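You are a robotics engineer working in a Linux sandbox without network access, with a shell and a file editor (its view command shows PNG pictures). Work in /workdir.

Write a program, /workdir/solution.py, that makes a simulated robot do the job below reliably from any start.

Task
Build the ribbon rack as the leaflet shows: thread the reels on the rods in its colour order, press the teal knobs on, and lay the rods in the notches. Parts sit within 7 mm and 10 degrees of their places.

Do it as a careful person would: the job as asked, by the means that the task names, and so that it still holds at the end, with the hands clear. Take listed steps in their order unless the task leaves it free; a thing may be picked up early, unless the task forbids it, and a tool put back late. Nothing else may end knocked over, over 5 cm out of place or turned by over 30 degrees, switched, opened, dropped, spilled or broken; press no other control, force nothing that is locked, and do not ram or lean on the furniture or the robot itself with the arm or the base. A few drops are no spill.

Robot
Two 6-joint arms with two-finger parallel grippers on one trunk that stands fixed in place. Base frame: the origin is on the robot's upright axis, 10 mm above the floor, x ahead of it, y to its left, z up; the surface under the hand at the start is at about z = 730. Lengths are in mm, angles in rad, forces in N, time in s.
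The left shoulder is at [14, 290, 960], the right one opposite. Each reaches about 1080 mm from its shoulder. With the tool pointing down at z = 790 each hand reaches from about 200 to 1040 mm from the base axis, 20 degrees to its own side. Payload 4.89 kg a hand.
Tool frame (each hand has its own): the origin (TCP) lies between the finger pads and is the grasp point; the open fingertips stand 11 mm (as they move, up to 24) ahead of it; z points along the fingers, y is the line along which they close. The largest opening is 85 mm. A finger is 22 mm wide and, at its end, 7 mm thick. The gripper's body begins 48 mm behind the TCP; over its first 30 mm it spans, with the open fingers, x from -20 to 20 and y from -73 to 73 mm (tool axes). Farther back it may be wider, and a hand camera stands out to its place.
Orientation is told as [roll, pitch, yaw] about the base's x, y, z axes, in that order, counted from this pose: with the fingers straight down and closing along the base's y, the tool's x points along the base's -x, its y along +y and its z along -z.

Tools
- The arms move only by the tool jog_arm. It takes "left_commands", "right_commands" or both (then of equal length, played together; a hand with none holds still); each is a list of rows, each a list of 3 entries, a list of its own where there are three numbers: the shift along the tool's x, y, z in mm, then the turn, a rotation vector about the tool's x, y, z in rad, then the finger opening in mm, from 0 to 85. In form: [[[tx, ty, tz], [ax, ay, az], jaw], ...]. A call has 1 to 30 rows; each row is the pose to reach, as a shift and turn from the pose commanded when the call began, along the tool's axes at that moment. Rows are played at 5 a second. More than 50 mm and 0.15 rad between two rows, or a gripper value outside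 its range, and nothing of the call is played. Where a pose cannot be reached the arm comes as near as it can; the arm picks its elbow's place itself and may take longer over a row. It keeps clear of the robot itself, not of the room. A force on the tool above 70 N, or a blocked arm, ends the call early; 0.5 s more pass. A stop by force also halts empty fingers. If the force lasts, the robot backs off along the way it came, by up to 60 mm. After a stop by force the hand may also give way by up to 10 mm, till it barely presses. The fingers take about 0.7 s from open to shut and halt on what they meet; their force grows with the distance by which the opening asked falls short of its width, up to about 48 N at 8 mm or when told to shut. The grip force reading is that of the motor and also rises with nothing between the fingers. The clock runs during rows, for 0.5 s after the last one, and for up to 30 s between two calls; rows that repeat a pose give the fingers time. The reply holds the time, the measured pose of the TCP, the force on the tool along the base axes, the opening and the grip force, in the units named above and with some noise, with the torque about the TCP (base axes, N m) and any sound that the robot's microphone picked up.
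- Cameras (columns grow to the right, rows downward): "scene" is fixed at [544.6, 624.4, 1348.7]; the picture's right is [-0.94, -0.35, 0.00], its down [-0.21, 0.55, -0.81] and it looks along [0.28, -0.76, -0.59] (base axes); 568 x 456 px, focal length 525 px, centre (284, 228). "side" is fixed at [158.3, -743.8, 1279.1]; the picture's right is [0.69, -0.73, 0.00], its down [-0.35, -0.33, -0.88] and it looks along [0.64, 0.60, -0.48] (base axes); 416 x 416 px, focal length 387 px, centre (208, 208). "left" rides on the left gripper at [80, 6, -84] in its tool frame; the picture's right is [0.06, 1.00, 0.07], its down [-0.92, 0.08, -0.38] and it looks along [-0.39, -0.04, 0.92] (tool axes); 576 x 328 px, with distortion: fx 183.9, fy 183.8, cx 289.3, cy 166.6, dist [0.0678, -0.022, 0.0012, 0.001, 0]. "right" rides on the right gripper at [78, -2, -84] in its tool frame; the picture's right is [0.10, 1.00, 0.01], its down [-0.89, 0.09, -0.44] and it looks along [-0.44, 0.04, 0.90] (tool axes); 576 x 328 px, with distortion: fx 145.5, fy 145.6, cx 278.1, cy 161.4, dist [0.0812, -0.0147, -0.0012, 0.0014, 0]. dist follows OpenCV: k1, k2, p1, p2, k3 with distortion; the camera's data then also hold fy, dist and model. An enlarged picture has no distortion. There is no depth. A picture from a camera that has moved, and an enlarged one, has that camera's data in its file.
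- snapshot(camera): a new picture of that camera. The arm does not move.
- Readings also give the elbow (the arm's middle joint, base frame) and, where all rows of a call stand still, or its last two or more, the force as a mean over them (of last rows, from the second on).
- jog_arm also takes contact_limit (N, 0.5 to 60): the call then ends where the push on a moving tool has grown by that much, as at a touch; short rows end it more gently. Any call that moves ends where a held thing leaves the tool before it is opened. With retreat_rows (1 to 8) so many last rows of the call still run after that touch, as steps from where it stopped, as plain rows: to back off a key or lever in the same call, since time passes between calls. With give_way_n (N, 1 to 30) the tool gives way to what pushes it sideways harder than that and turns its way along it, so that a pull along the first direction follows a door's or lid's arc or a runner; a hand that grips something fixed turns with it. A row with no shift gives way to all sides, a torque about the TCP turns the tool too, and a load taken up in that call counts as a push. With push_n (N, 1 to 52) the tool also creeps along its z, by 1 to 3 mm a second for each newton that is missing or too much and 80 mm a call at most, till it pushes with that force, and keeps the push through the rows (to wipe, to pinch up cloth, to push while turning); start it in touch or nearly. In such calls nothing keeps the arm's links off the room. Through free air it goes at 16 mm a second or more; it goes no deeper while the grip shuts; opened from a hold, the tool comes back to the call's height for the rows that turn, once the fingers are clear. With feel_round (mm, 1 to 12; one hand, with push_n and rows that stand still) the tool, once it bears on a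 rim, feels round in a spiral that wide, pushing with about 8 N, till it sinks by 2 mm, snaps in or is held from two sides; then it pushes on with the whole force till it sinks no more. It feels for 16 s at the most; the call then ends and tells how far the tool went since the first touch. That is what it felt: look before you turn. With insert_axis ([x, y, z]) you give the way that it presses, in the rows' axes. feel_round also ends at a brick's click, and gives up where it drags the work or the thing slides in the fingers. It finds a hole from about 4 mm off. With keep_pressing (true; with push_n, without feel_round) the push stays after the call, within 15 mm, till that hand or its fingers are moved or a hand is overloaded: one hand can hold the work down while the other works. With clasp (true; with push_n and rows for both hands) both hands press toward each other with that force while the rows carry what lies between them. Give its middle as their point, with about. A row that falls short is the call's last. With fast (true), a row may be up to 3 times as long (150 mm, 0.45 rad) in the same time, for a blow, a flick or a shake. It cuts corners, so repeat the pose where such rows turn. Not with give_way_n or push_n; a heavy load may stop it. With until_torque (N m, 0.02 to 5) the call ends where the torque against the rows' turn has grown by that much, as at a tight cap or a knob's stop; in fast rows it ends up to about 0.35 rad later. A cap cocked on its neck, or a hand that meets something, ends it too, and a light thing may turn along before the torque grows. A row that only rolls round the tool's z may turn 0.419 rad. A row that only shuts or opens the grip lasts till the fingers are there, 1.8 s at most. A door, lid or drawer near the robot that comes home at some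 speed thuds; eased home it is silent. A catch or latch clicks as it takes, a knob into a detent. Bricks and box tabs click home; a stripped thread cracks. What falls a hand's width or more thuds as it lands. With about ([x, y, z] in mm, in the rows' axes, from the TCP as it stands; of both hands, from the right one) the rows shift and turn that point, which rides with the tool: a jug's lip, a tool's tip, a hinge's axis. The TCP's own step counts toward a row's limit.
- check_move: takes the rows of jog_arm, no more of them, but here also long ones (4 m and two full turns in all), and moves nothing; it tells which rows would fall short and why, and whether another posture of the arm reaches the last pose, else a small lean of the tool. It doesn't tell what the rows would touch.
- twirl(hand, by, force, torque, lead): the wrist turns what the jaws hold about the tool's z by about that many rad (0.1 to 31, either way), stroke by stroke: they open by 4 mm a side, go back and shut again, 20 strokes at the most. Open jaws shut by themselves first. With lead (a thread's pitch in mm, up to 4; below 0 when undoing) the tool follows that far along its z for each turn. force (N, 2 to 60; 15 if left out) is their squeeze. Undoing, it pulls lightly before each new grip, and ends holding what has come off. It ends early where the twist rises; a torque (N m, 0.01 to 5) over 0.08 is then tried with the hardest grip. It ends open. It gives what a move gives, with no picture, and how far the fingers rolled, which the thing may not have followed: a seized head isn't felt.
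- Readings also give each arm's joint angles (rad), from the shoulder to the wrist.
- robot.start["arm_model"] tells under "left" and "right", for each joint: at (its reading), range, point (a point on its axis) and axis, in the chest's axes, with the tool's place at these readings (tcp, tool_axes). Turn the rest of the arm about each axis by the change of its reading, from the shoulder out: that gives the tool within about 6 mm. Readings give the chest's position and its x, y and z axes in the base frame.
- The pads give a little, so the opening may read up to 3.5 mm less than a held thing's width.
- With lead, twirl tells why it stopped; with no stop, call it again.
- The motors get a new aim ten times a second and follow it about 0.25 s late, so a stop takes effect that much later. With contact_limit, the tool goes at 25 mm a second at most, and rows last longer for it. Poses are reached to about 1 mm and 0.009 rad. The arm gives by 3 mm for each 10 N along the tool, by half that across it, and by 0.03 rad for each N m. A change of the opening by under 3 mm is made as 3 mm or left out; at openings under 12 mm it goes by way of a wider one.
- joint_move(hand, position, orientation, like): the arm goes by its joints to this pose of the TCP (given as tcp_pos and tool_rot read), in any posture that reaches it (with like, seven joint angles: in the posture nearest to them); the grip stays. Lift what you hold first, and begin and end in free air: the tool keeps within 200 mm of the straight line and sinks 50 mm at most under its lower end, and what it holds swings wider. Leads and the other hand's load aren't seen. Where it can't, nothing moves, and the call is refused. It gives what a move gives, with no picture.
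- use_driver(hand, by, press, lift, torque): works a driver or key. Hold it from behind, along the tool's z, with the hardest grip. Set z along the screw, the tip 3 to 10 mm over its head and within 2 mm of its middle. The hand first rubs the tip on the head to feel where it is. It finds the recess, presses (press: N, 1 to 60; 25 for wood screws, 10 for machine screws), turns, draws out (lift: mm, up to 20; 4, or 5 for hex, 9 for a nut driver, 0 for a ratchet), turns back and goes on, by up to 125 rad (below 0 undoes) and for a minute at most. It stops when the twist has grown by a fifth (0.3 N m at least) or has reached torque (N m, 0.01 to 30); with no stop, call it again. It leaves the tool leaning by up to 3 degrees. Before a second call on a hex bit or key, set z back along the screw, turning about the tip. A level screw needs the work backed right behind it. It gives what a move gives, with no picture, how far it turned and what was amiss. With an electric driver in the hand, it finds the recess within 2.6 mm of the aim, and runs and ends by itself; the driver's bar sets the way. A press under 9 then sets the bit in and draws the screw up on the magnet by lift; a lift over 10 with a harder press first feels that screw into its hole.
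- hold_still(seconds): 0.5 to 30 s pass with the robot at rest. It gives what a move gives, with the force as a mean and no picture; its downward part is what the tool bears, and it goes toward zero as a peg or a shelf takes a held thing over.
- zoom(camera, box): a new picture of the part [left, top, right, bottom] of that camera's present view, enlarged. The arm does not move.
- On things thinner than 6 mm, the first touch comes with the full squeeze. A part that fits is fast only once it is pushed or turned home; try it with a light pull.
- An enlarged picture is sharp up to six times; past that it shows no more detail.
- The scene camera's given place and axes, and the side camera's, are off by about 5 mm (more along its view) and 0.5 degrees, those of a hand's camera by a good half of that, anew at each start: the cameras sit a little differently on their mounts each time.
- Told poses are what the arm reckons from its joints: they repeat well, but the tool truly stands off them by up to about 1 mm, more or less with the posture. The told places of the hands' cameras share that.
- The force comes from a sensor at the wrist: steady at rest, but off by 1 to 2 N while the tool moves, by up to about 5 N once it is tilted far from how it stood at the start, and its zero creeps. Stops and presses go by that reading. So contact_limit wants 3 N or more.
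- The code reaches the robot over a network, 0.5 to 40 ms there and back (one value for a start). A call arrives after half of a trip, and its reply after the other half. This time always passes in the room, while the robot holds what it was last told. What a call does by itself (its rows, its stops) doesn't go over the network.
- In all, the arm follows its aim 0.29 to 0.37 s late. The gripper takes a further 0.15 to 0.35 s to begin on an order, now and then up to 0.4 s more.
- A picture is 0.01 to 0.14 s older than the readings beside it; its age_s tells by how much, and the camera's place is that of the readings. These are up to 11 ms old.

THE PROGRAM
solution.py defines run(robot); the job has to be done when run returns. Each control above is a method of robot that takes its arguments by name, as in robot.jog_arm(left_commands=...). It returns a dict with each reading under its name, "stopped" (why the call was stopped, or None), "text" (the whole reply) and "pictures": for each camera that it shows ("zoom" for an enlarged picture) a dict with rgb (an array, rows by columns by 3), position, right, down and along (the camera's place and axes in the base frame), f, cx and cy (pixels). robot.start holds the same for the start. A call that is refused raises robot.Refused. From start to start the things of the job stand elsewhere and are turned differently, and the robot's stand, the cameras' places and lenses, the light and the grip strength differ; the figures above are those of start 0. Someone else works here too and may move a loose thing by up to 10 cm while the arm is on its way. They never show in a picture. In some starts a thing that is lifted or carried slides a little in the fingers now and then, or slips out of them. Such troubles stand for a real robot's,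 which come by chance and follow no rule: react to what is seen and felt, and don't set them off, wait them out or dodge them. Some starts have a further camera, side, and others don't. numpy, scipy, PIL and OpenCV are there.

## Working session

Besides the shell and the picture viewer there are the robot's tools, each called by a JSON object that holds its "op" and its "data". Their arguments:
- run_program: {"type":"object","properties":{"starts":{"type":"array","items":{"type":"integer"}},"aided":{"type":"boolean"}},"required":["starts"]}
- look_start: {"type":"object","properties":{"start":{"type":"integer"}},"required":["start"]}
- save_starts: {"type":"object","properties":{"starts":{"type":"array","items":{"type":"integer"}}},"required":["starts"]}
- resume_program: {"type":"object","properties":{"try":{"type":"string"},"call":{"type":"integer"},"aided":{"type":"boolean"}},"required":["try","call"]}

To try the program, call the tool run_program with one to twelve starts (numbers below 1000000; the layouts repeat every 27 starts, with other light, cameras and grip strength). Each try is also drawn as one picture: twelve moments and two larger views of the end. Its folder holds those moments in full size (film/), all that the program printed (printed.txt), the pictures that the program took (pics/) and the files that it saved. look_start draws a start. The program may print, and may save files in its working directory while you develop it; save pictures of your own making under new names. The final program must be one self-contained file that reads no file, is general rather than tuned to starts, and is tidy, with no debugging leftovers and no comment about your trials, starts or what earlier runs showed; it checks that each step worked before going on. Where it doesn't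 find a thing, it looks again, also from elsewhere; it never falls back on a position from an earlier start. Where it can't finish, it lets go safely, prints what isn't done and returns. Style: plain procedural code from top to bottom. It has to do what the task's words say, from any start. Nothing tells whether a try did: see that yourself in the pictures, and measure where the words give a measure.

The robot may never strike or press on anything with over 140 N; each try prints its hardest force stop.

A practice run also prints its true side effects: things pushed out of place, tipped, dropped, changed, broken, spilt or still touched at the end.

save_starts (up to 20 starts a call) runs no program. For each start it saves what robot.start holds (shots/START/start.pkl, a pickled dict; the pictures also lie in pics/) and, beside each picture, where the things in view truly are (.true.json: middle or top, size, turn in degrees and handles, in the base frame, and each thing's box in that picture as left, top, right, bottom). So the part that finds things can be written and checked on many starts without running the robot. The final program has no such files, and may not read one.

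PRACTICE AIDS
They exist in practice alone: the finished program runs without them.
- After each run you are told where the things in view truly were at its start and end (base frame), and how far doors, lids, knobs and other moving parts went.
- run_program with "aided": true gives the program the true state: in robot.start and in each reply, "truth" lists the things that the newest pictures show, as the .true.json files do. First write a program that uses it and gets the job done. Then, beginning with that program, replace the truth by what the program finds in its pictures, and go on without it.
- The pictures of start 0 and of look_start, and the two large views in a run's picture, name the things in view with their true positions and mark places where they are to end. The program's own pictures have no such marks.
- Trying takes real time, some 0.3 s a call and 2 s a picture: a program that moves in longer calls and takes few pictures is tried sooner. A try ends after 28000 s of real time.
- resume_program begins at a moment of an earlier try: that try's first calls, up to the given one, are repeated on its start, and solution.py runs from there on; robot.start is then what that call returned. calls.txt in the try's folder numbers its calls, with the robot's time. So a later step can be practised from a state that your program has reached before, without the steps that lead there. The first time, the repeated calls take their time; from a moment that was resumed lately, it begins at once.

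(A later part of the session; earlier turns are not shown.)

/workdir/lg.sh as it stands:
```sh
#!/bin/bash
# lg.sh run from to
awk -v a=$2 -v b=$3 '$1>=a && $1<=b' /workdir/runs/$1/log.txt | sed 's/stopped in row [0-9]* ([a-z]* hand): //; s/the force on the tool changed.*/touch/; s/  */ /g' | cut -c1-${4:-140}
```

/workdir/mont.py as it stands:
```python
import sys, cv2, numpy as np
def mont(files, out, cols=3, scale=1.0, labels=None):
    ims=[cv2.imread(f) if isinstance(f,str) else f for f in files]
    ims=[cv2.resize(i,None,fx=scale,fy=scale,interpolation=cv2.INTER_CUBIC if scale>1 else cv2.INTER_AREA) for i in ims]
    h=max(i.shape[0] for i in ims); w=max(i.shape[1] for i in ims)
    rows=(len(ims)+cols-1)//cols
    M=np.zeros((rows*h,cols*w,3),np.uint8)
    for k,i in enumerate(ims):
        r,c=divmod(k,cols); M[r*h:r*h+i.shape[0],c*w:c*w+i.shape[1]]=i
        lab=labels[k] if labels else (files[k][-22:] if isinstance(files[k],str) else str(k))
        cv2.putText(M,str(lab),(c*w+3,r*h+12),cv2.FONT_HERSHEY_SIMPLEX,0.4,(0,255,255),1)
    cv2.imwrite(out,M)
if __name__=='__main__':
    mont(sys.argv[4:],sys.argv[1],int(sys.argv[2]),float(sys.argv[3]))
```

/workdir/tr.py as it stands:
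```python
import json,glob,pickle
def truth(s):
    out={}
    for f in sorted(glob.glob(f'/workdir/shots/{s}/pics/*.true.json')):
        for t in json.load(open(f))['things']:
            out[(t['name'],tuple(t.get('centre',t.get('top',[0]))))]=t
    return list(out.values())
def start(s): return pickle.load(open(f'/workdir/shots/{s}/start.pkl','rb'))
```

```bash
cd /workdir; grep -h "leaflet [0-9]" runs/038_start84/log.txt runs/038_start86/log.txt | cut -c1-130; grep -ho "('leaflet', ([^)]*)" runs/038_start84/log.txt runs/038_start86/log.txt; echo; for r in runs/03[078]_start*; do echo $r $(grep -ho "('leaflet', ([^,]*" $r/log.txt | head -1 | cut -c14-) $(grep -h "leaflet [0-9]" $r/log.txt | head -2| awk '{print $3, $(NF-1), $NF}'); done | cut -c6- | paste - - ; ./lg.sh 038_start77 60 110 | head -14
```

```text
  42.8 leaflet 0.95 ribbon ('blue', 'red', 'yellow', 'purple', 'pink', 'green') 6 6
  42.8 leaflet 0.95 twine None 0 0
 117.2 leaflet 0.95 ribbon ('blue', 'red', 'yellow', 'purple', 'pink', 'green') 6 6
 117.2 leaflet 0.95 twine None 0 0
 191.2 leaflet 0.94 ribbon ('blue', 'red', 'yellow', 'purple', 'pink', 'green') 6 6
 191.2 leaflet 0.94 twine None 0 0
 265.7 leaflet 0.94 ribbon ('blue', 'red', 'yellow', 'purple', 'pink', 'green') 6 6
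 265.7 leaflet 0.94 twine None 0 0
 339.6 leaflet 0.95 ribbon ('blue', 'red', 'yellow', 'purple', 'pink', 'green') 6 6
 339.6 leaflet 0.95 twine None 0 0
 413.6 leaflet 0.93 ribbon ('blue', 'red', 'yellow', 'purple', 'pink', 'green') 6 6
 413.6 leaflet 0.93 twine None 0 0
  40.9 leaflet 0.93 ribbon ('blue', 'red', 'yellow', 'purple', 'pink', 'green') 6 6
  40.9 leaflet 0.93 twine None 0 0
 112.9 leaflet 0.95 ribbon ('blue', 'red', 'yellow', 'purple', 'pink', 'green') 6 6
 112.9 leaflet 0.95 twine None 0 0
 185.0 leaflet 0.94 ribbon ('blue', 'red', 'yellow', 'purple', 'pink', 'green') 5 5
 185.0 leaflet 0.94 twine None 0 0
 257.0 leaflet 0.95 ribbon ('blue', 'red', 'yellow', 'purple', 'pink', 'green') 6 6
 257.0 leaflet 0.95 twine None 0 0
 328.7 leaflet 0.94 ribbon ('blue', 'red', 'yellow', 'purple', 'pink', 'green') 6 6
 328.7 leaflet 0.94 twine None 0 0
 400.6 leaflet 0.94 ribbon ('blue', 'red', 'yellow', 'purple', 'pink', 'green') 5 5
 400.6 leaflet 0.94 twine None 0 0
('leaflet', (0.64, [850.0, -14.0, 747.0], 60)
('leaflet', (0.64, [849.0, -14.0, 747.0], 60)
('leaflet', (0.65, [849.0, -14.0, 747.0], 60)
('leaflet', (0.66, [850.0, -14.0, 746.0], 60)
('leaflet', (0.65, [850.0, -14.0, 747.0], 60)
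('leaflet', (0.65, [849.0, -14.0, 747.0], 60)
('leaflet', (0.6, [925.0, -94.0, 756.0], 60)
('leaflet', (0.57, [929.0, -94.0, 754.0], 60)
('leaflet', (0.59, [925.0, -94.0, 755.0], 60)
('leaflet', (0.59, [923.0, -100.0, 758.0], 60)
('leaflet', (0.56, [923.0, -114.0, 751.0], 60)
('leaflet', (0.61, [927.0, -97.0, 758.0], 60)

030_start51 0.52 0.85 4 4 0.85 4 4	030_start52 0.68 0.95 6 6 0.95 6 6
030_start53 0.66 0.94 6 6 0.94 6 6	030_start54 0.72 0.92 4 4 0.92 4 4
030_start55 0.63 0.93 6 6 0.93 6 6	030_start56 0.64 0.91 5 5 0.91 5 5
030_start57 0.57 0.94 6 6 0.94 6 6	030_start58 0.66 0.91 5 5 0.91 5 5
030_start59 0.63 0.94 6 6 0.94 6 6	030_start60 0.61 0.9 6 6 0.9 6 6
030_start61 0.64 0.91 6 6 0.91 6 6	030_start62 0.62 0.95 6 6 0.95 6 6
037_start63 0.73 0.87 6 6 0.87 6 6	037_start64 0.65 0.93 6 6 0.93 6 6
037_start65 0.62 0.92 5 5 0.92 4 4	037_start66 0.63 0.91 6 6 0.91 5 5
037_start67 0.64 0.91 5 5 0.91 3 3	037_start68 0.6 0.93 5 5 0.93 5 5
037_start70 0.67 0.95 6 6 0.95 6 6	037_start71 0.6 0.95 6 6 0.95 6 6
037_start72 0.85 0.94 6 6 0.94 6 6	037_start73 0.61 0.95 6 6 0.95 6 6
037_start74 0.61 0.95 6 6 0.95 6 6	037_start75 0.63 0.95 6 6 0.95 6 6
038_start73 0.61 0.93 6 6 0.93 6 6	038_start76 0.69 0.89 6 6 0.89 6 6
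038_start77 0.68 0.93 6 6 0.93 6 6	038_start78 0.64 0.92 5 5 0.92 5 5
038_start79 0.58 0.94 6 6 0.94 6 6	038_start80 0.64 0.96 6 6 0.96 6 6
038_start81 0.86 0.91 4 4 0.91 4 4	038_start82 0.62 0.93 6 6 0.93 6 6
038_start83 0.66 0.92 6 6 0.92 6 6	038_start84 0.64 0.95 6 6 0.95 0 0
038_start85 0.76 0.92 6 6 0.92 6 6	038_start86 0.6 0.93 6 6 0.93 0 0
 75.3 place ribbon rod 0.85 [0.48 0.1 0. ]
 79.2 place ribbon rod 0.85 [-0.02 -0.45 -0.01]
 82.2 width 10.1 9.97 37.2 [-0.34 0.49 -0.47]
 88.4 ! heard: thud
 88.4 stop the held thing left the tool; the commanded pose is now the
 89.8 ! heard: thud, thud, thud
 89.8 TROUBLE the ribbon rod slipped out of the fingers
 89.8 STEP ready_rod ('ribbon',) 1 call 115
 109.1 stock [('ribbon rod', None)]
 109.1 STEP ready_rod ('twine',) 0 call 133
 109.1 take twine rod left 4.3 [715.77 -25.09 751.1 ] 84.26 40.0
```

```bash
cd /workdir && cat src/c_see.py
```

```text
# ---------------------------------------------------------------- pictures

def told_camera(picture):
    axes = np.column_stack([picture["right"], picture["down"], picture["along"]])
    return frame(picture["position"], Rotation.from_matrix(axes).as_matrix())


def camera_of(view):
    return view["told"] @ job["camera_fix"][view["hand"]]


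def project(view, points):
    local = carry(inverse(camera_of(view)), points)
    return local[..., :2] / np.maximum(local[..., 2:], 1e-3) * view["f"] + view["centre"]


def rays(view, pixels):
    local = np.concatenate([(pixels - view["centre"]) / view["f"], np.ones_like(pixels[..., :1])], axis=-1)
    return local @ camera_of(view)[:3, :3].T


def in_view(view, pixels):
    rows, columns = view["valid"].shape
    u, v = np.clip(pixels[..., 0], 0, columns - 1), np.clip(pixels[..., 1], 0, rows - 1)
    return view["valid"][v.astype(int), u.astype(int)]


def colours_at(view, points):
    pixels = project(view, points)
    pixels = np.round(pixels[in_view(view, pixels) & ~behind_others(view, points)]).astype(int)
    return view["rgb"][pixels[:, 1], pixels[:, 0]].astype(float)


def has_finish(colours, finish):
    r, g, b = np.moveaxis(np.asarray(colours, float), -1, 0)
    return {"wood": (b < 0.88 * r) & (b < g) & (g < 1.03 * r), "pink": (r > 0.95 * g) & (b > 0.83 * g),
            "teal": (g > 1.2 * r) & (b > 0.8 * g) & (b < 1.25 * g), "print": r > 0.9 * g, "any": r >= 0}[finish]


def edge_key(pixels, angles):
    """Place and direction of an edge as one point, so that near means alike in both."""
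    return np.column_stack([pixels, 4 * np.cos(2 * angles), 4 * np.sin(2 * angles)])


def make_view(hand, picture, valid=None):
    """A picture together with its colour edges, located to a fraction of a pixel."""
    rgb = picture["rgb"]
    valid = np.ones(rgb.shape[:2], bool) if valid is None else valid
    valid = ndimage.binary_erosion(valid, iterations=3)
    soft = np.log(cv2.GaussianBlur(rgb.astype(np.float32), (0, 0), 0.9) + 50)
    du, dv = (cv2.Scharr(soft, cv2.CV_32F, *order) / 32 for order in ((1, 0), (0, 1)))
    uu, uv, vv = (du * du).sum(2), (du * dv).sum(2), (dv * dv).sum(2)
    strength = np.sqrt((uu + vv + np.hypot(uu - vv, 2 * uv)) / 2)
    grain = max(0.012, 3.0 * np.percentile(strength[valid], 30))
    v, u = np.nonzero(valid & (strength > np.maximum(grain, 0.2 * cv2.dilate(strength, np.ones((7, 7))))))
    across = np.arctan2(2 * uv[v, u], (uu - vv)[v, u]) / 2
    step = heading(across)[:, :2]
    pixels = np.column_stack([u, v]).astype(float)
    before, after = (ndimage.map_coordinates(strength, (pixels + k * step).T[::-1], order=1) for k in (-1, 1))
    peak = strength[v, u]
    crest = (peak > before) & (peak >= after) & (2 * peak - before - after > 0.12 * peak)
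    pixels += step * ((after - before) / np.maximum(2 * (2 * peak - before - after), 1e-9))[:, None]
    pixels, angles = pixels[crest], across[crest] + np.pi / 2
    return {"hand": hand, "told": told_camera(picture), "f": picture["f"], "rgb": rgb, "valid": valid,
            "centre": np.array([picture["cx"], picture["cy"]]) - 0.5, "pixels": pixels, "angles": angles,
            "tree": cKDTree(edge_key(pixels, angles))}


def stitch(hand, tiles):
    """One wide view from enlarged pictures that were taken from the same place."""
    f = min(tile["f"] for tile in tiles)
    spans = np.array([[(np.array(corner) - [t["cx"], t["cy"]]) / t["f"] for corner in ((0, 0), t["rgb"].shape[1::-1])]
                      for t in tiles])
    centre = -spans.min((0, 1)) * f
    size = tuple((spans.max((0, 1)) * f + centre).astype(int))
    total, weight = np.zeros(size[::-1] + (3,), np.float32), np.zeros(size[::-1], np.float32)
    for tile in tiles:
        k = f / tile["f"]
        warp = np.array([[k, 0, centre[0] - 0.5 - k * (tile["cx"] - 0.5)], [0, k, centre[1] - 0.5 - k * (tile["cy"] - 0.5)]])
        inner = np.pad(np.ones(np.array(tile["rgb"].shape[:2]) - 4, np.uint8), 2)
        share = cv2.warpAffine(cv2.distanceTransform(inner, cv2.DIST_L1, 3), warp, size)
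        image = cv2.warpAffine(tile["rgb"].astype(np.float32), warp, size, flags=cv2.INTER_CUBIC)
        both = (share > 0.5) & (weight > 0.5)
        if both.any():
            image *= np.median((total[both].sum(1) / weight[both] + 1) / (image[both].sum(1) + 1))
        total += image * share[..., None]
        weight += share
    rgb = np.clip(total / np.maximum(weight, 1e-3)[..., None], 0, None).astype(np.uint16)
    return make_view(hand, dict(tiles[0], rgb=rgb, f=f, cx=centre[0], cy=centre[1]), weight > 0.5)


# ---------------------------------------------------------------- fitting shapes to edges

def new_thing(kind):
    size = np.full(3, 1.0 if kind == "leaflet" else job["scale"])
    return {"kind": kind, "name": kind, "shape": SHAPES[kind], "pose": None, "size": size, "match": 0.0}


def points_of(thing, points):
    return carry(thing["pose"], np.asarray(points) * thing["size"])


def own_points(thing, points):
    return carry(inverse(thing["pose"]), points) / thing["size"]


def outline_of(thing):
    if "outline" not in thing["shape"]:
        thing["shape"]["outline"] = shape_edges(thing["shape"], 6)[0]
    return points_of(thing, thing["shape"]["outline"])


def middle_of(thing):
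    points = own_points(thing, outline_of(thing))
    return points_of(thing, (points.min(0) + points.max(0)) / 2)


def rod_shape(reels, knob):
    """The shape of a rod with reels, which have some play, and perhaps the knob on it. Its core is what has none."""
    radius, top = reels[0]["shape"]["drums"][0][0], COLLAR + REEL * len(reels)
    stack, rims = [(radius, COLLAR, top)], [(radius, COLLAR), (radius, top), (radius - 3.05, top), (9.45, top)]
    drums, circles = SHAPES["rod"]["drums"], SHAPES["rod"]["circles"]
    core = {"drums": [(4.9, top, 147.5)], "circles": circles[-1:], "pitch": 1}
    if knob:
        drums = drums[:-1] + [(radius, low + KNOB_SEAT, high + KNOB_SEAT) for radius, low, high in SHAPES["knob"]["drums"]]
        circles = circles[:-1] + [(radius, z + KNOB_SEAT) for radius, z in SHAPES["knob"]["circles"]]
        core = {"drums": drums, "bulk": stack, "circles": circles, "pitch": 2}
    return {"drums": drums + stack, "circles": circles + rims, "pitch": 2.5, "play": 0.4, "core": core,
            "body": "any", "finish": "teal" if knob else "any", "spots": rectangle(-5, 5, -5, 5, KNOB_SEAT + 25)}


def distance_to(thing, points):
    return solid_distance(thing["shape"], own_points(thing, points)) * thing["size"][0]


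def without(view, things):
    """The view less the parts that these things cover."""
    valid = view["valid"].astype(np.uint8)
    for thing in things:
        if thing["pose"] is not None:
            points = outline_of(thing)
            points = points[carry(inverse(camera_of(view)), points)[:, 2] > 20]
            if len(points):
                cv2.fillConvexPoly(valid, cv2.convexHull(project(view, points).astype(np.int32)), 0)
    return dict(view, valid=valid > 0)


def among_others(view, thing, extra=()):
    """The view, knowing of the other things that may hide parts of this one."""
    eye, middle = camera_of(view)[:3, 3], middle_of(thing)
    shares = np.linspace(0, 1, 20)
    sight, girth = eye + np.outer(shares, middle - eye), shares * length(outline_of(thing) - middle).max() + 20
    others = [other for other in placed_things([thing["name"]]) if other["kind"] != "board"] + list(extra)
    return dict(view, others=[other for other in others if (distance_to(other, sight) < girth).any()])


def behind_others(view, points):
    eye = camera_of(view)[:3, 3]
    hidden, ranges = np.zeros(len(points), bool), length(eye - points)
    for other in view.get("others", ()):
        open_rays, along = np.nonzero(~hidden)[0], np.full(len(points), 3.0)
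        for _ in range(16):
            if len(open_rays):
                gaps = distance_to(other, (points + (eye - points) * (along / ranges)[:, None])[open_rays])
                hidden[open_rays] = gaps < 0.2
                along[open_rays] += np.maximum(gaps, 2)
                open_rays = np.nonzero(~hidden & (along < ranges))[0]
    return hidden


def colour_of(thing, views, spots):
    colours = np.vstack([colours_at(view, points_of(thing, spots)) for view in views])
    return np.median(colours, axis=0) if len(colours) else np.zeros(3)


def tint(colour):
    """A colour without its brightness."""
    logs = np.log(np.asarray(colour, float) + 10)
    return logs - logs.mean(-1, keepdims=True)


def reel_tint(reel, views):
    """The tint of a reel's label as it would be in white light, judged against the bare card round its hole."""
    hub = 7.7 * heading(np.arange(25.0)) + 8.8 * Z
    tints = [tint(colour_of(reel, [view], reel["shape"]["spots"])) - tint(colour_of(reel, [view], hub))
             for view in views if own_points(reel, camera_of(view)[:3, 3])[2] > 30]
    return np.median(tints or [np.zeros(3)], axis=0) + tint(CARD[reel["kind"]])


def visible_edges(thing, view):
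    """The edge points of a thing that a view should show, in the frame of its shape."""
    eye = own_points(thing, camera_of(view)[:3, 3])
    points, ways = shape_edges(thing["shape"], thing["shape"]["pitch"], eye)
    keep = in_view(view, project(view, points_of(thing, points))) & (length(np.cross(ways, unit(eye - points))) > 0.15)
    keep[keep] = ~hidden_by(thing["shape"], points[keep], eye)
    keep[keep] = ~behind_others(view, points_of(thing, points[keep]))
    return points[keep], ways[keep]


def match_edges(view, points, ways):
    """For each edge point: the normal of the sight plane through the nearest like edge, and its distance off it."""
    pixels = project(view, points)
    run = project(view, points + 0.1 * ways) - pixels
    angles = np.arctan2(run[:, 1], run[:, 0])
    eye = camera_of(view)[:3, 3]
    if not len(view["pixels"]):
        return np.zeros_like(points), np.zeros(len(points)), np.full(len(points), 1e3), np.ones(len(points))
    _, nearest = view["tree"].query(edge_key(pixels, angles))
    normals = unit(np.cross(rays(view, view["pixels"][nearest]), ways))
    off = ((points - eye) * normals).sum(1)
    pixel = (points - eye) @ camera_of(view)[:3, 2] / view["f"]
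    apart = np.maximum(np.abs(off), (length(view["pixels"][nearest] - pixels) - 1) * pixel)
    apart[np.abs(np.sin(view["angles"][nearest] - angles)) > 0.4] = 1e3
    return normals, off, apart, pixel


def fit(thing, views, shift=5.0, rise=5.0, tilt=0.0, spin=0.1, grow=0.0, reach=3.0):
    """A copy of the thing, moved within the given freedoms until its edges lie on those in the views.

    Its "match" is the share of its edges that were found.
    """
    thing = dict(thing, match=0.0)
    stiffness = np.diag(1 / np.maximum([shift, shift, rise, tilt, tilt, spin, grow], 1e-5) ** 2)
    moved, rounds = np.zeros(7), int(5 + 3 * np.log(reach))
    fewest = 0.3 * len(shape_edges(thing["shape"], thing["shape"]["pitch"])[0])
    for count in range(rounds):
        if count in (0, rounds - 4):
            edges = [(view, *visible_edges(thing, view)) for view in views]
            edges = [entry for entry in edges if len(entry[1]) >= 20]
            views = [entry[0] for entry in edges]
            if not edges:
                return dict(thing, match=0.0)
        place, axes = thing["pose"][:3, 3], thing["pose"][:3, :3]
        normal, pull, hits = stiffness.copy(), -stiffness @ moved, []
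        for view, points, ways in edges:
            arms = points_of(thing, points) - place
            normals, off, apart, pixel = match_edges(view, place + arms, ways @ axes.T)
            fine = 0.5 * pixel + (0.15 if len(views) == 1 else 0.35) + thing["shape"].get("play", 0)
            weight = 0.2 / fine ** 2 / (1 + (apart / np.maximum(reach * 0.65 ** count, fine)) ** 2) ** 2
            rows = np.column_stack([normals, np.cross(arms, normals), (arms * normals).sum(1)])
            normal += rows.T @ (rows * weight[:, None])
            pull -= rows.T @ (weight * off)
            hits.append(apart < 1.3 * fine)
        step = np.linalg.solve(normal, pull)
        moved += step
        hits = np.concatenate(hits)
        thing.update(pose=frame(place + step[:3], turn(step[3:6]) @ axes),
                     size=thing["size"] * (1 + step[6]), match=hits.sum() / max(len(hits) + 8, fewest))
    return thing
```

```bash
cd /workdir && wc -l src/*.py && cat build.sh dev.py
```

```text
   69 src/a_head.py
  109 src/b_geom.py
  251 src/c_see.py
  180 src/d_find.py
  101 src/e_arm.py
   83 src/f_move.py
  206 src/g_survey.py
  222 src/h_plan.py
  318 src/i_hand.py
  162 src/j_steps.py
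   53 src/z_main.py
 1754 total
#!/bin/bash
# usage: build.sh [main file] ; FINAL=1 strips debug lines
cd /workdir
main=${1:-src/z_main.py}
if [ -n "$FINAL" ]; then cat src/[a-y]_*.py $main | grep -v '# dbg' > solution.py
else cat src/[a-y]_*.py dbg.py $main > solution.py; fi
python -m py_compile solution.py && wc -l solution.py
import glob,pickle,json,time,sys
for _f in sorted(glob.glob('/workdir/src/[a-y]_*.py')): exec(compile(open(_f).read(),_f,'exec'))
from mont import mont
from tr import truth,start
np.set_printoptions(precision=2,suppress=True,linewidth=200)
job.update(camera_fix={h:np.eye(4) for h in HANDS},scale=0.96,table=732.,things=[],held={},tried=[])
def note(*a): print(*[round(float(x), 2) if isinstance(x, (float, np.floating)) else x for x in a])
def dump(*a): pass
def draw(view,things=(),mag=1,edges=False,crop=None):
    im=np.clip(view['rgb'],0,255).astype(np.uint8)[:,:,::-1].copy()
    im=cv2.resize(im,None,fx=mag,fy=mag,interpolation=cv2.INTER_CUBIC)
    def dot(px,c):
        for u,v in np.round((px+0.5)*mag-0.5).astype(int):
            if 0<=v<im.shape[0] and 0<=u<im.shape[1]: im[v,u]=c
    if edges: dot(view['pixels'],(0,255,0))
    for t in things:
        if t['pose'] is None: continue
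        p,w=visible_edges(dict(t,shape=dict(t['shape'],pitch=t['shape']['pitch']/3)),view); dot(project(view,points_of(t,p)),(255,0,0))
    if crop is not None:
        c=(project(view,crop[0])+0.5)*mag; im=cv2.getRectSubPix(im,(crop[1],crop[1]),(float(round(c[0]))+.5,float(round(c[1]))+.5))
    return im
def revive(v):
    T=v['told']; w=make_view(v['hand'],dict(rgb=v['rgb'],f=v['f'],cx=v['centre'][0]+.5,cy=v['centre'][1]+.5,position=T[:3,3],right=T[:3,0],down=T[:3,1],along=T[:3,2]),ndimage.binary_dilation(v['valid'],iterations=3))
    return dict(w,valid=v['valid'])
def load_survey(s):
    f=sorted(glob.glob(f'/workdir/runs/*_start{s}/survey.pkl'))[-1]
    D=pickle.load(open(f,'rb'))
    job.update(camera_fix={h:np.eye(4) for h in HANDS},scale=0.96,table=732.,things=[])
    if isinstance(D,list): return dict(views=[stitch(h,d[h]) for d in D for h in HANDS],trios=[])
    D['views']=[revive(v) for v in D['views']]; job['mount']=D['mount']; job['reading']=D['reading']
    return D
def nearest_truth(s,t):
    m=middle_of(t); b=min(truth(s),key=lambda q:length(np.array(q['centre'])-m)); d=length(np.array(b['centre'])-m)
    return f"{t['match']:.2f}:{b['name'].split()[-1][:2]}{d:.0f}" if d<30 else f"{t['match']:.2f}@{m[0]:.0f},{m[1]:.0f},{m[2]:.0f}"
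def unslim(v):
    return revive(dict(v,rgb=cv2.imdecode(v['rgb'],1),valid=np.ones_like(cv2.imdecode(v['valid'],0),bool)))|dict(valid=cv2.imdecode(v['valid'],0)>0)
def stream(f):
    out=[]
    with open(f,'rb') as h:
        while True:
            try: out.append(pickle.load(h))
            except Exception: return out
def looks(run): return stream(glob.glob(f'/workdir/runs/{run}')[0]+'/looks.pkl')
def states(run): return stream(glob.glob(f'/workdir/runs/{run}')[0]+'/states.pkl')
def use(run,t=1e9):
    job.update([s for s in states(run) if s['reading']['time']<=t][-1])
def draw_hits(v,t,mag=1):
    im=draw(v,[],mag); p,w=visible_edges(t,v); P=points_of(t,p)
    if len(p):
        n,off,apart,px=match_edges(v,P,w@t['pose'][:3,:3].T); ok=apart<1.3*(.5*px+.15+t['shape'].get('play',0))
        for q,o in zip(((project(v,P)+.5)*mag).astype(int),ok): cv2.circle(im,q.tolist(),1,(0,255,0) if o else (0,0,255),-1)
    return im
def ld(run,k):
    D=pickle.load(open(f'/workdir/runs/{run}/{k if isinstance(k,str) else "tour%d"%k}.pkl','rb')); job.update(D['job']); return [unslim(v) for v in D['views']]
```

```bash
cd /workdir && cat src/g_survey.py
```

```text
# ---------------------------------------------------------------- taking stock

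def distinct(found, least):
    """The finds that match at least so well and do not overlap a better one."""
    kept = []
    for thing in sorted(found, key=lambda thing: -thing["match"]):
        if thing["match"] > least and not any(overlaps(thing, other) for other in kept):
            kept.append(thing)
    return kept


def agree_on(marks, sightings):
    """Correct the told places of the hand cameras until all sightings of each mark meet in one point."""
    def misses(values):
        for hand, fix in zip(HANDS, values[:12].reshape(2, 6)):
            job["camera_fix"][hand] = frame(fix[:3], turn(fix[3:] / 1000))
        places = values[12:].reshape(-1, 3)
        return np.concatenate([project(view, places[k]) - pixel for view, k, pixel in sightings]
                              + [values[:12] / 25, (places - marks).ravel() / 200])

    if len(sightings) < 20:
        raise Trouble("too few reels in sight")
    result = least_squares(misses, np.concatenate([np.zeros(12), np.ravel(marks)]), loss="cauchy", f_scale=0.5, max_nfev=60)
    misses(result.x)
    note("calibrated", len(marks), len(sightings), np.median(np.abs(result.fun[:2 * len(sightings)])), result.x[:12], result.nfev)  # dbg


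def calibrate_roughly(views):
    """Calibrate the cameras on the reels that each view shows by itself."""
    marks, sightings = [], []
    for view in views:
        found = [reel for kind in CARD for reel in search(new_thing(kind), [view], [job["table"] + 10], 7)]
        for reel in distinct(found, 0.6):
            top = points_of(reel, 8.8 * Z)
            if all(length(mark - top) > 28 for mark in marks):
                marks.append(top)
            sightings.append((view, np.argmin(length(marks - top)), project(view, top)))
    agree_on(marks, sightings)


def calibrate_finely(views, reels):
    """Calibrate the cameras on reels whose height, lean and size are known."""
    fits = [(view, k, fit(reel, [view], shift=3, rise=0.2, reach=2))
            for k, reel in enumerate(reels) for view in nearest_views(reel, views, 0.9, len(views))]
    agree_on([points_of(reel, 8.8 * Z) for reel in reels],
             [(view, k, project(view, points_of(reel, 8.8 * Z))) for view, k, reel in fits if reel["match"] > 0.55])


def measure_kit(views):
    """The size of the kit and the height of the table: roughly from the reels, then exactly from the base."""
    calibrate_roughly(views)
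    floors = job["table"] + np.array([4, 12, 20])
    reels = distinct([reel for kind in CARD for reel in search(new_thing(kind), views, floors, 9)], 0.5)
    for _ in range(2):
        reels = [fit(reel, nearest_views(reel, views), tilt=0.2, grow=0.05) for reel in reels]
        calibrate_finely(views, reels)
    job["scale"] = np.median([reel["size"][0] for reel in reels])
    floor = np.median([reel["pose"][2, 3] for reel in reels]) - 8.8 * job["scale"]
    base = fit(search(new_thing("base"), views, [floor - 8, floor], 4)[0], views, grow=0.05)
    if base["match"] < 0.55:
        raise Trouble("the base is not in sight")
    job.update(scale=base["size"][0], table=base["pose"][2, 3] - 18 * base["size"][0])
    note("kit", job["scale"] * 1000, job["table"], base["match"])  # dbg


def colour_gap(found, thing):
    """How far a find is from the colour of a reel, which may look pale in a strong light."""
    if "colour" not in thing:
        return 0.0
    return min(length(found["tint"] - (1 - pale) * tint(COLOURS[thing["colour"]])) + pale / 4 for pale in (0, 0.2, 0.4, 0.6))


def find_alike(things, views, area):
    """Give poses to things of one shape: reels by their colours, the others by how well they match."""
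    model, found = things[0], []
    floors = job["table"] + np.array([0] if model["kind"] in ("board", "leaflet") else [0, 8, 17])
    if model.get("knob"):
        floors = job["table"] + np.arange(0, 100, 9)
    for fallen in (False, True):
        if len(distinct(found, 0.7)) < len(things):
            for size in np.arange(0.91, 1.1, 0.045) if model["kind"] == "leaflet" else [job["scale"]]:
                tried = search(dict(model, size=np.full(3, size)), views, floors, len(things) + 5 + 5 * fallen, fallen, area)
                found += [other for other in tried if other["match"] > 0.66 * fallen
                          and floors[0] - 5 < outline_of(other)[:, 2].min() < floors[-1] + 15]
    found = distinct(found, 0.45 if model["kind"] in ("board", "leaflet") else 0.58)
    found = [other for other in found if not any(overlaps(other, known) for known in placed_things())]
    costs = np.array([[3 * colour_gap(other, thing) ** 2 - other["match"] for thing in things] for other in found])
    for i, j in zip(*linear_sum_assignment(costs.reshape(len(found), len(things)))):
        if colour_gap(found[i], things[j]) < 0.3:
            things[j].update({key: found[i][key] for key in ("pose", "size", "match", "tint") if key in found[i]})


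def take_stock(views, area=WHOLE_TABLE, doubted=None):
    """Find the parts in the area that are missing or have moved. Only the doubted one loses its place if it isn't seen."""
    former = {}
    for thing in placed_things():
        middle = middle_of(thing)[:2]
        if thing["kind"] not in ("board", "leaflet") and "seat" not in thing and all(middle > area[:, 0]) and all(middle < area[:, 1]):
            found = settle_guess(thing, views)
            if found["match"] > 0.6 and colour_gap(found, thing) < 0.3:
                relocate(thing, found["pose"])
            else:
                former[thing["name"]], thing["pose"] = thing["pose"], None
    missing = [thing for thing in job["things"] if thing["pose"] is None and thing is not job["held"].get("thing")]
    for _, alike in itertools.groupby(missing, key=lambda thing: id(thing["shape"])):
        find_alike(list(alike), views, area)
    note("stock", [(t["name"], None if t["pose"] is None else (round(float(t["match"]), 2), t["pose"][:3, 3].round().tolist(), round(lean_of(t)))) for t in missing])  # dbg
    for thing in missing:
        relocate(thing, former.get(thing["name"]) if thing["pose"] is None and thing is not doubted else thing["pose"])


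def relocate(thing, pose):
    """Note a new pose. What sits in the base goes with it."""
    thing["pose"] = pose
    for other in job["things"]:
        if "seat" in other and part("base")["pose"] is not None:
            other["pose"] = part("base")["pose"] @ other["seat"]


def list_kit():
    things = [dict(new_thing(kind), name=name) for kind, name in (
        ("base", "base"), ("board", "first board"), ("board", "second board"), ("leaflet", "leaflet"),
        ("side", "first side"), ("side", "second side"))]
    things += [dict(new_thing("rod"), name=f"{kind} rod", reels=[], knob=None) for kind in CARD]
    things += [dict(new_thing(kind), name=f"{colour} {kind} reel", colour=colour) for kind in CARD for colour in COLOURS]
    return things + [dict(new_thing("knob"), name=name) for name in ("first knob", "second knob")]


def part(name):
    return next(thing for thing in job["things"] if thing["name"] == name)


def find_bench():
    """The frame of the work place: in the middle between the boards, with x toward the leaflet's back."""
    middle = (middle_of(part("first board")) + middle_of(part("second board"))) / 2
    left = -part("leaflet")["pose"][:3, 0]
    job["bench"] = frame(middle, np.column_stack([np.cross(left, Z), left, Z]))


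def depth_points(hand, pictures):
    """Points in space on which two stereo pairs agree, from three pictures taken along the camera's rows."""
    view = make_view(hand, pictures[0])
    first = cv2.cvtColor(view["rgb"], cv2.COLOR_RGB2GRAY)
    pixels = np.stack(np.indices(first.shape)[::-1], axis=-1).astype(float)
    sight = rays(view, pixels)
    matcher = cv2.StereoSGBM_create(0, 96, 5, P1=200, P2=1200, uniquenessRatio=12, speckleWindowSize=60, speckleRange=1)
    nearness = []
    for picture in pictures[1:]:
        other = dict(view, told=told_camera(picture))
        there = project(other, camera_of(other)[:3, 3] + 1000 * sight).astype(np.float32)
        second = cv2.remap(cv2.cvtColor(picture["rgb"], cv2.COLOR_RGB2GRAY), there, None, cv2.INTER_LINEAR)
        baseline = (inverse(camera_of(view)) @ camera_of(other))[0, 3]
        way = 1 if baseline > 0 else -1
        pair = [np.pad(image[:, ::way], ((0, 0), (96, 0))) for image in (first, second)]
        nearness.append(matcher.compute(*pair)[:, 96:][:, ::way] / 16 / view["f"] / max(abs(baseline), 1))
    rough, fine = nearness
    sure = (fine > 1 / 800) & (np.abs(rough - fine) < 0.06 * fine)
    sure = ndimage.binary_opening(sure, np.ones((5, 5))) & (cv2.blur(np.abs(cv2.Sobel(first, cv2.CV_32F, 1, 0)), (3, 3)) > 14)
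    return camera_of(view)[:3, 3] + sight[sure] / fine[sure][:, None]


def map_clutter(points):
    """Keep the points of whatever else stands on the table, and fill in the room under them."""
    height = points[:, 2] - job["table"]
    cells, counts = np.unique(np.round(points[(height > 30) & (height < 320) & (points[:, 0] > 350)] / 12), axis=0, return_counts=True)
    points = 12 * cells[counts > 5]
    for thing in job["things"]:
        if thing["pose"] is not None:
            beneath = np.minimum(points, [np.inf, np.inf, job["table"] + 4]) if thing["kind"] == "board" else points
            points = points[distance_to(thing, beneath) > (5 if thing["kind"] == "board" else 40)]
    points = points[cKDTree(points).query_ball_point(points, 26, return_length=True) > 5]
    filled = np.vstack([points - fall * Z for fall in range(0, 320, 12)])
    job["clutter"] = cKDTree(np.unique(filled[filled[:, 2] > job["table"]], axis=0))


def contrasts(colours):
    """How the tints of a set of colours differ from each other, whatever the light and however faint they are."""
    tints = tint(colours) - tint(colours).mean(0)
    return tints / max(np.linalg.norm(tints), 1e-6)


def read_row(drawing, view, kind):
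    """The colours of one row of reels in the leaflet's drawing, from the rod's head on, or None if they are unclear."""
    cell = np.array(list(itertools.product(np.linspace(93.1, 100.1, 15), np.linspace(*LEAFLET_ROWS[kind], 30), [0])))
    seen = contrasts([colours_at(dict(view, others=[]), points_of(drawing, cell + 12.2 * k * X)).mean(0) for k in range(len(COLOURS))])
    known = dict(zip(COLOURS, contrasts(list(COLOURS.values()))))
    ranked = sorted((((seen - [known[name] for name in order]) ** 2).sum(), order) for order in itertools.permutations(COLOURS))
    return ranked[0][1] if ranked[0][0] < 0.5 * ranked[1][0] else None


def read_leaflet(views):
    """The colour order of each rod, as most of the views that show the drawing from above read it."""
    leaflet = part("leaflet")
    drawing = dict(leaflet, shape={"loops": leaflet["shape"]["loops"][1:], "pitch": 3})
    guesses = [dict(drawing, pose=drawing["pose"] @ frame((x, y, 0))) for x in range(-16, 17, 4) for y in (-4, 0, 4)]
    drawing = best_fit(guesses, nearest_views(drawing, views, 0.99, 3), shift=8, rise=8, spin=0.01, grow=0.02)
    for kind in CARD:
        orders = [read_row(drawing, view, kind) for view in nearest_views(drawing, views, 0.99)]
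        orders = [order for order in orders if order]
        order = max(orders, key=orders.count, default=None)
        note("leaflet", drawing["match"], kind, order, orders.count(order), len(orders))  # dbg
        if orders.count(order) <= max(1, len(orders) / 2):
            raise Trouble("the leaflet can't be read")
        part(f"{kind} rod")["order"] = [f"{colour} {kind} reel" for colour in order]
```

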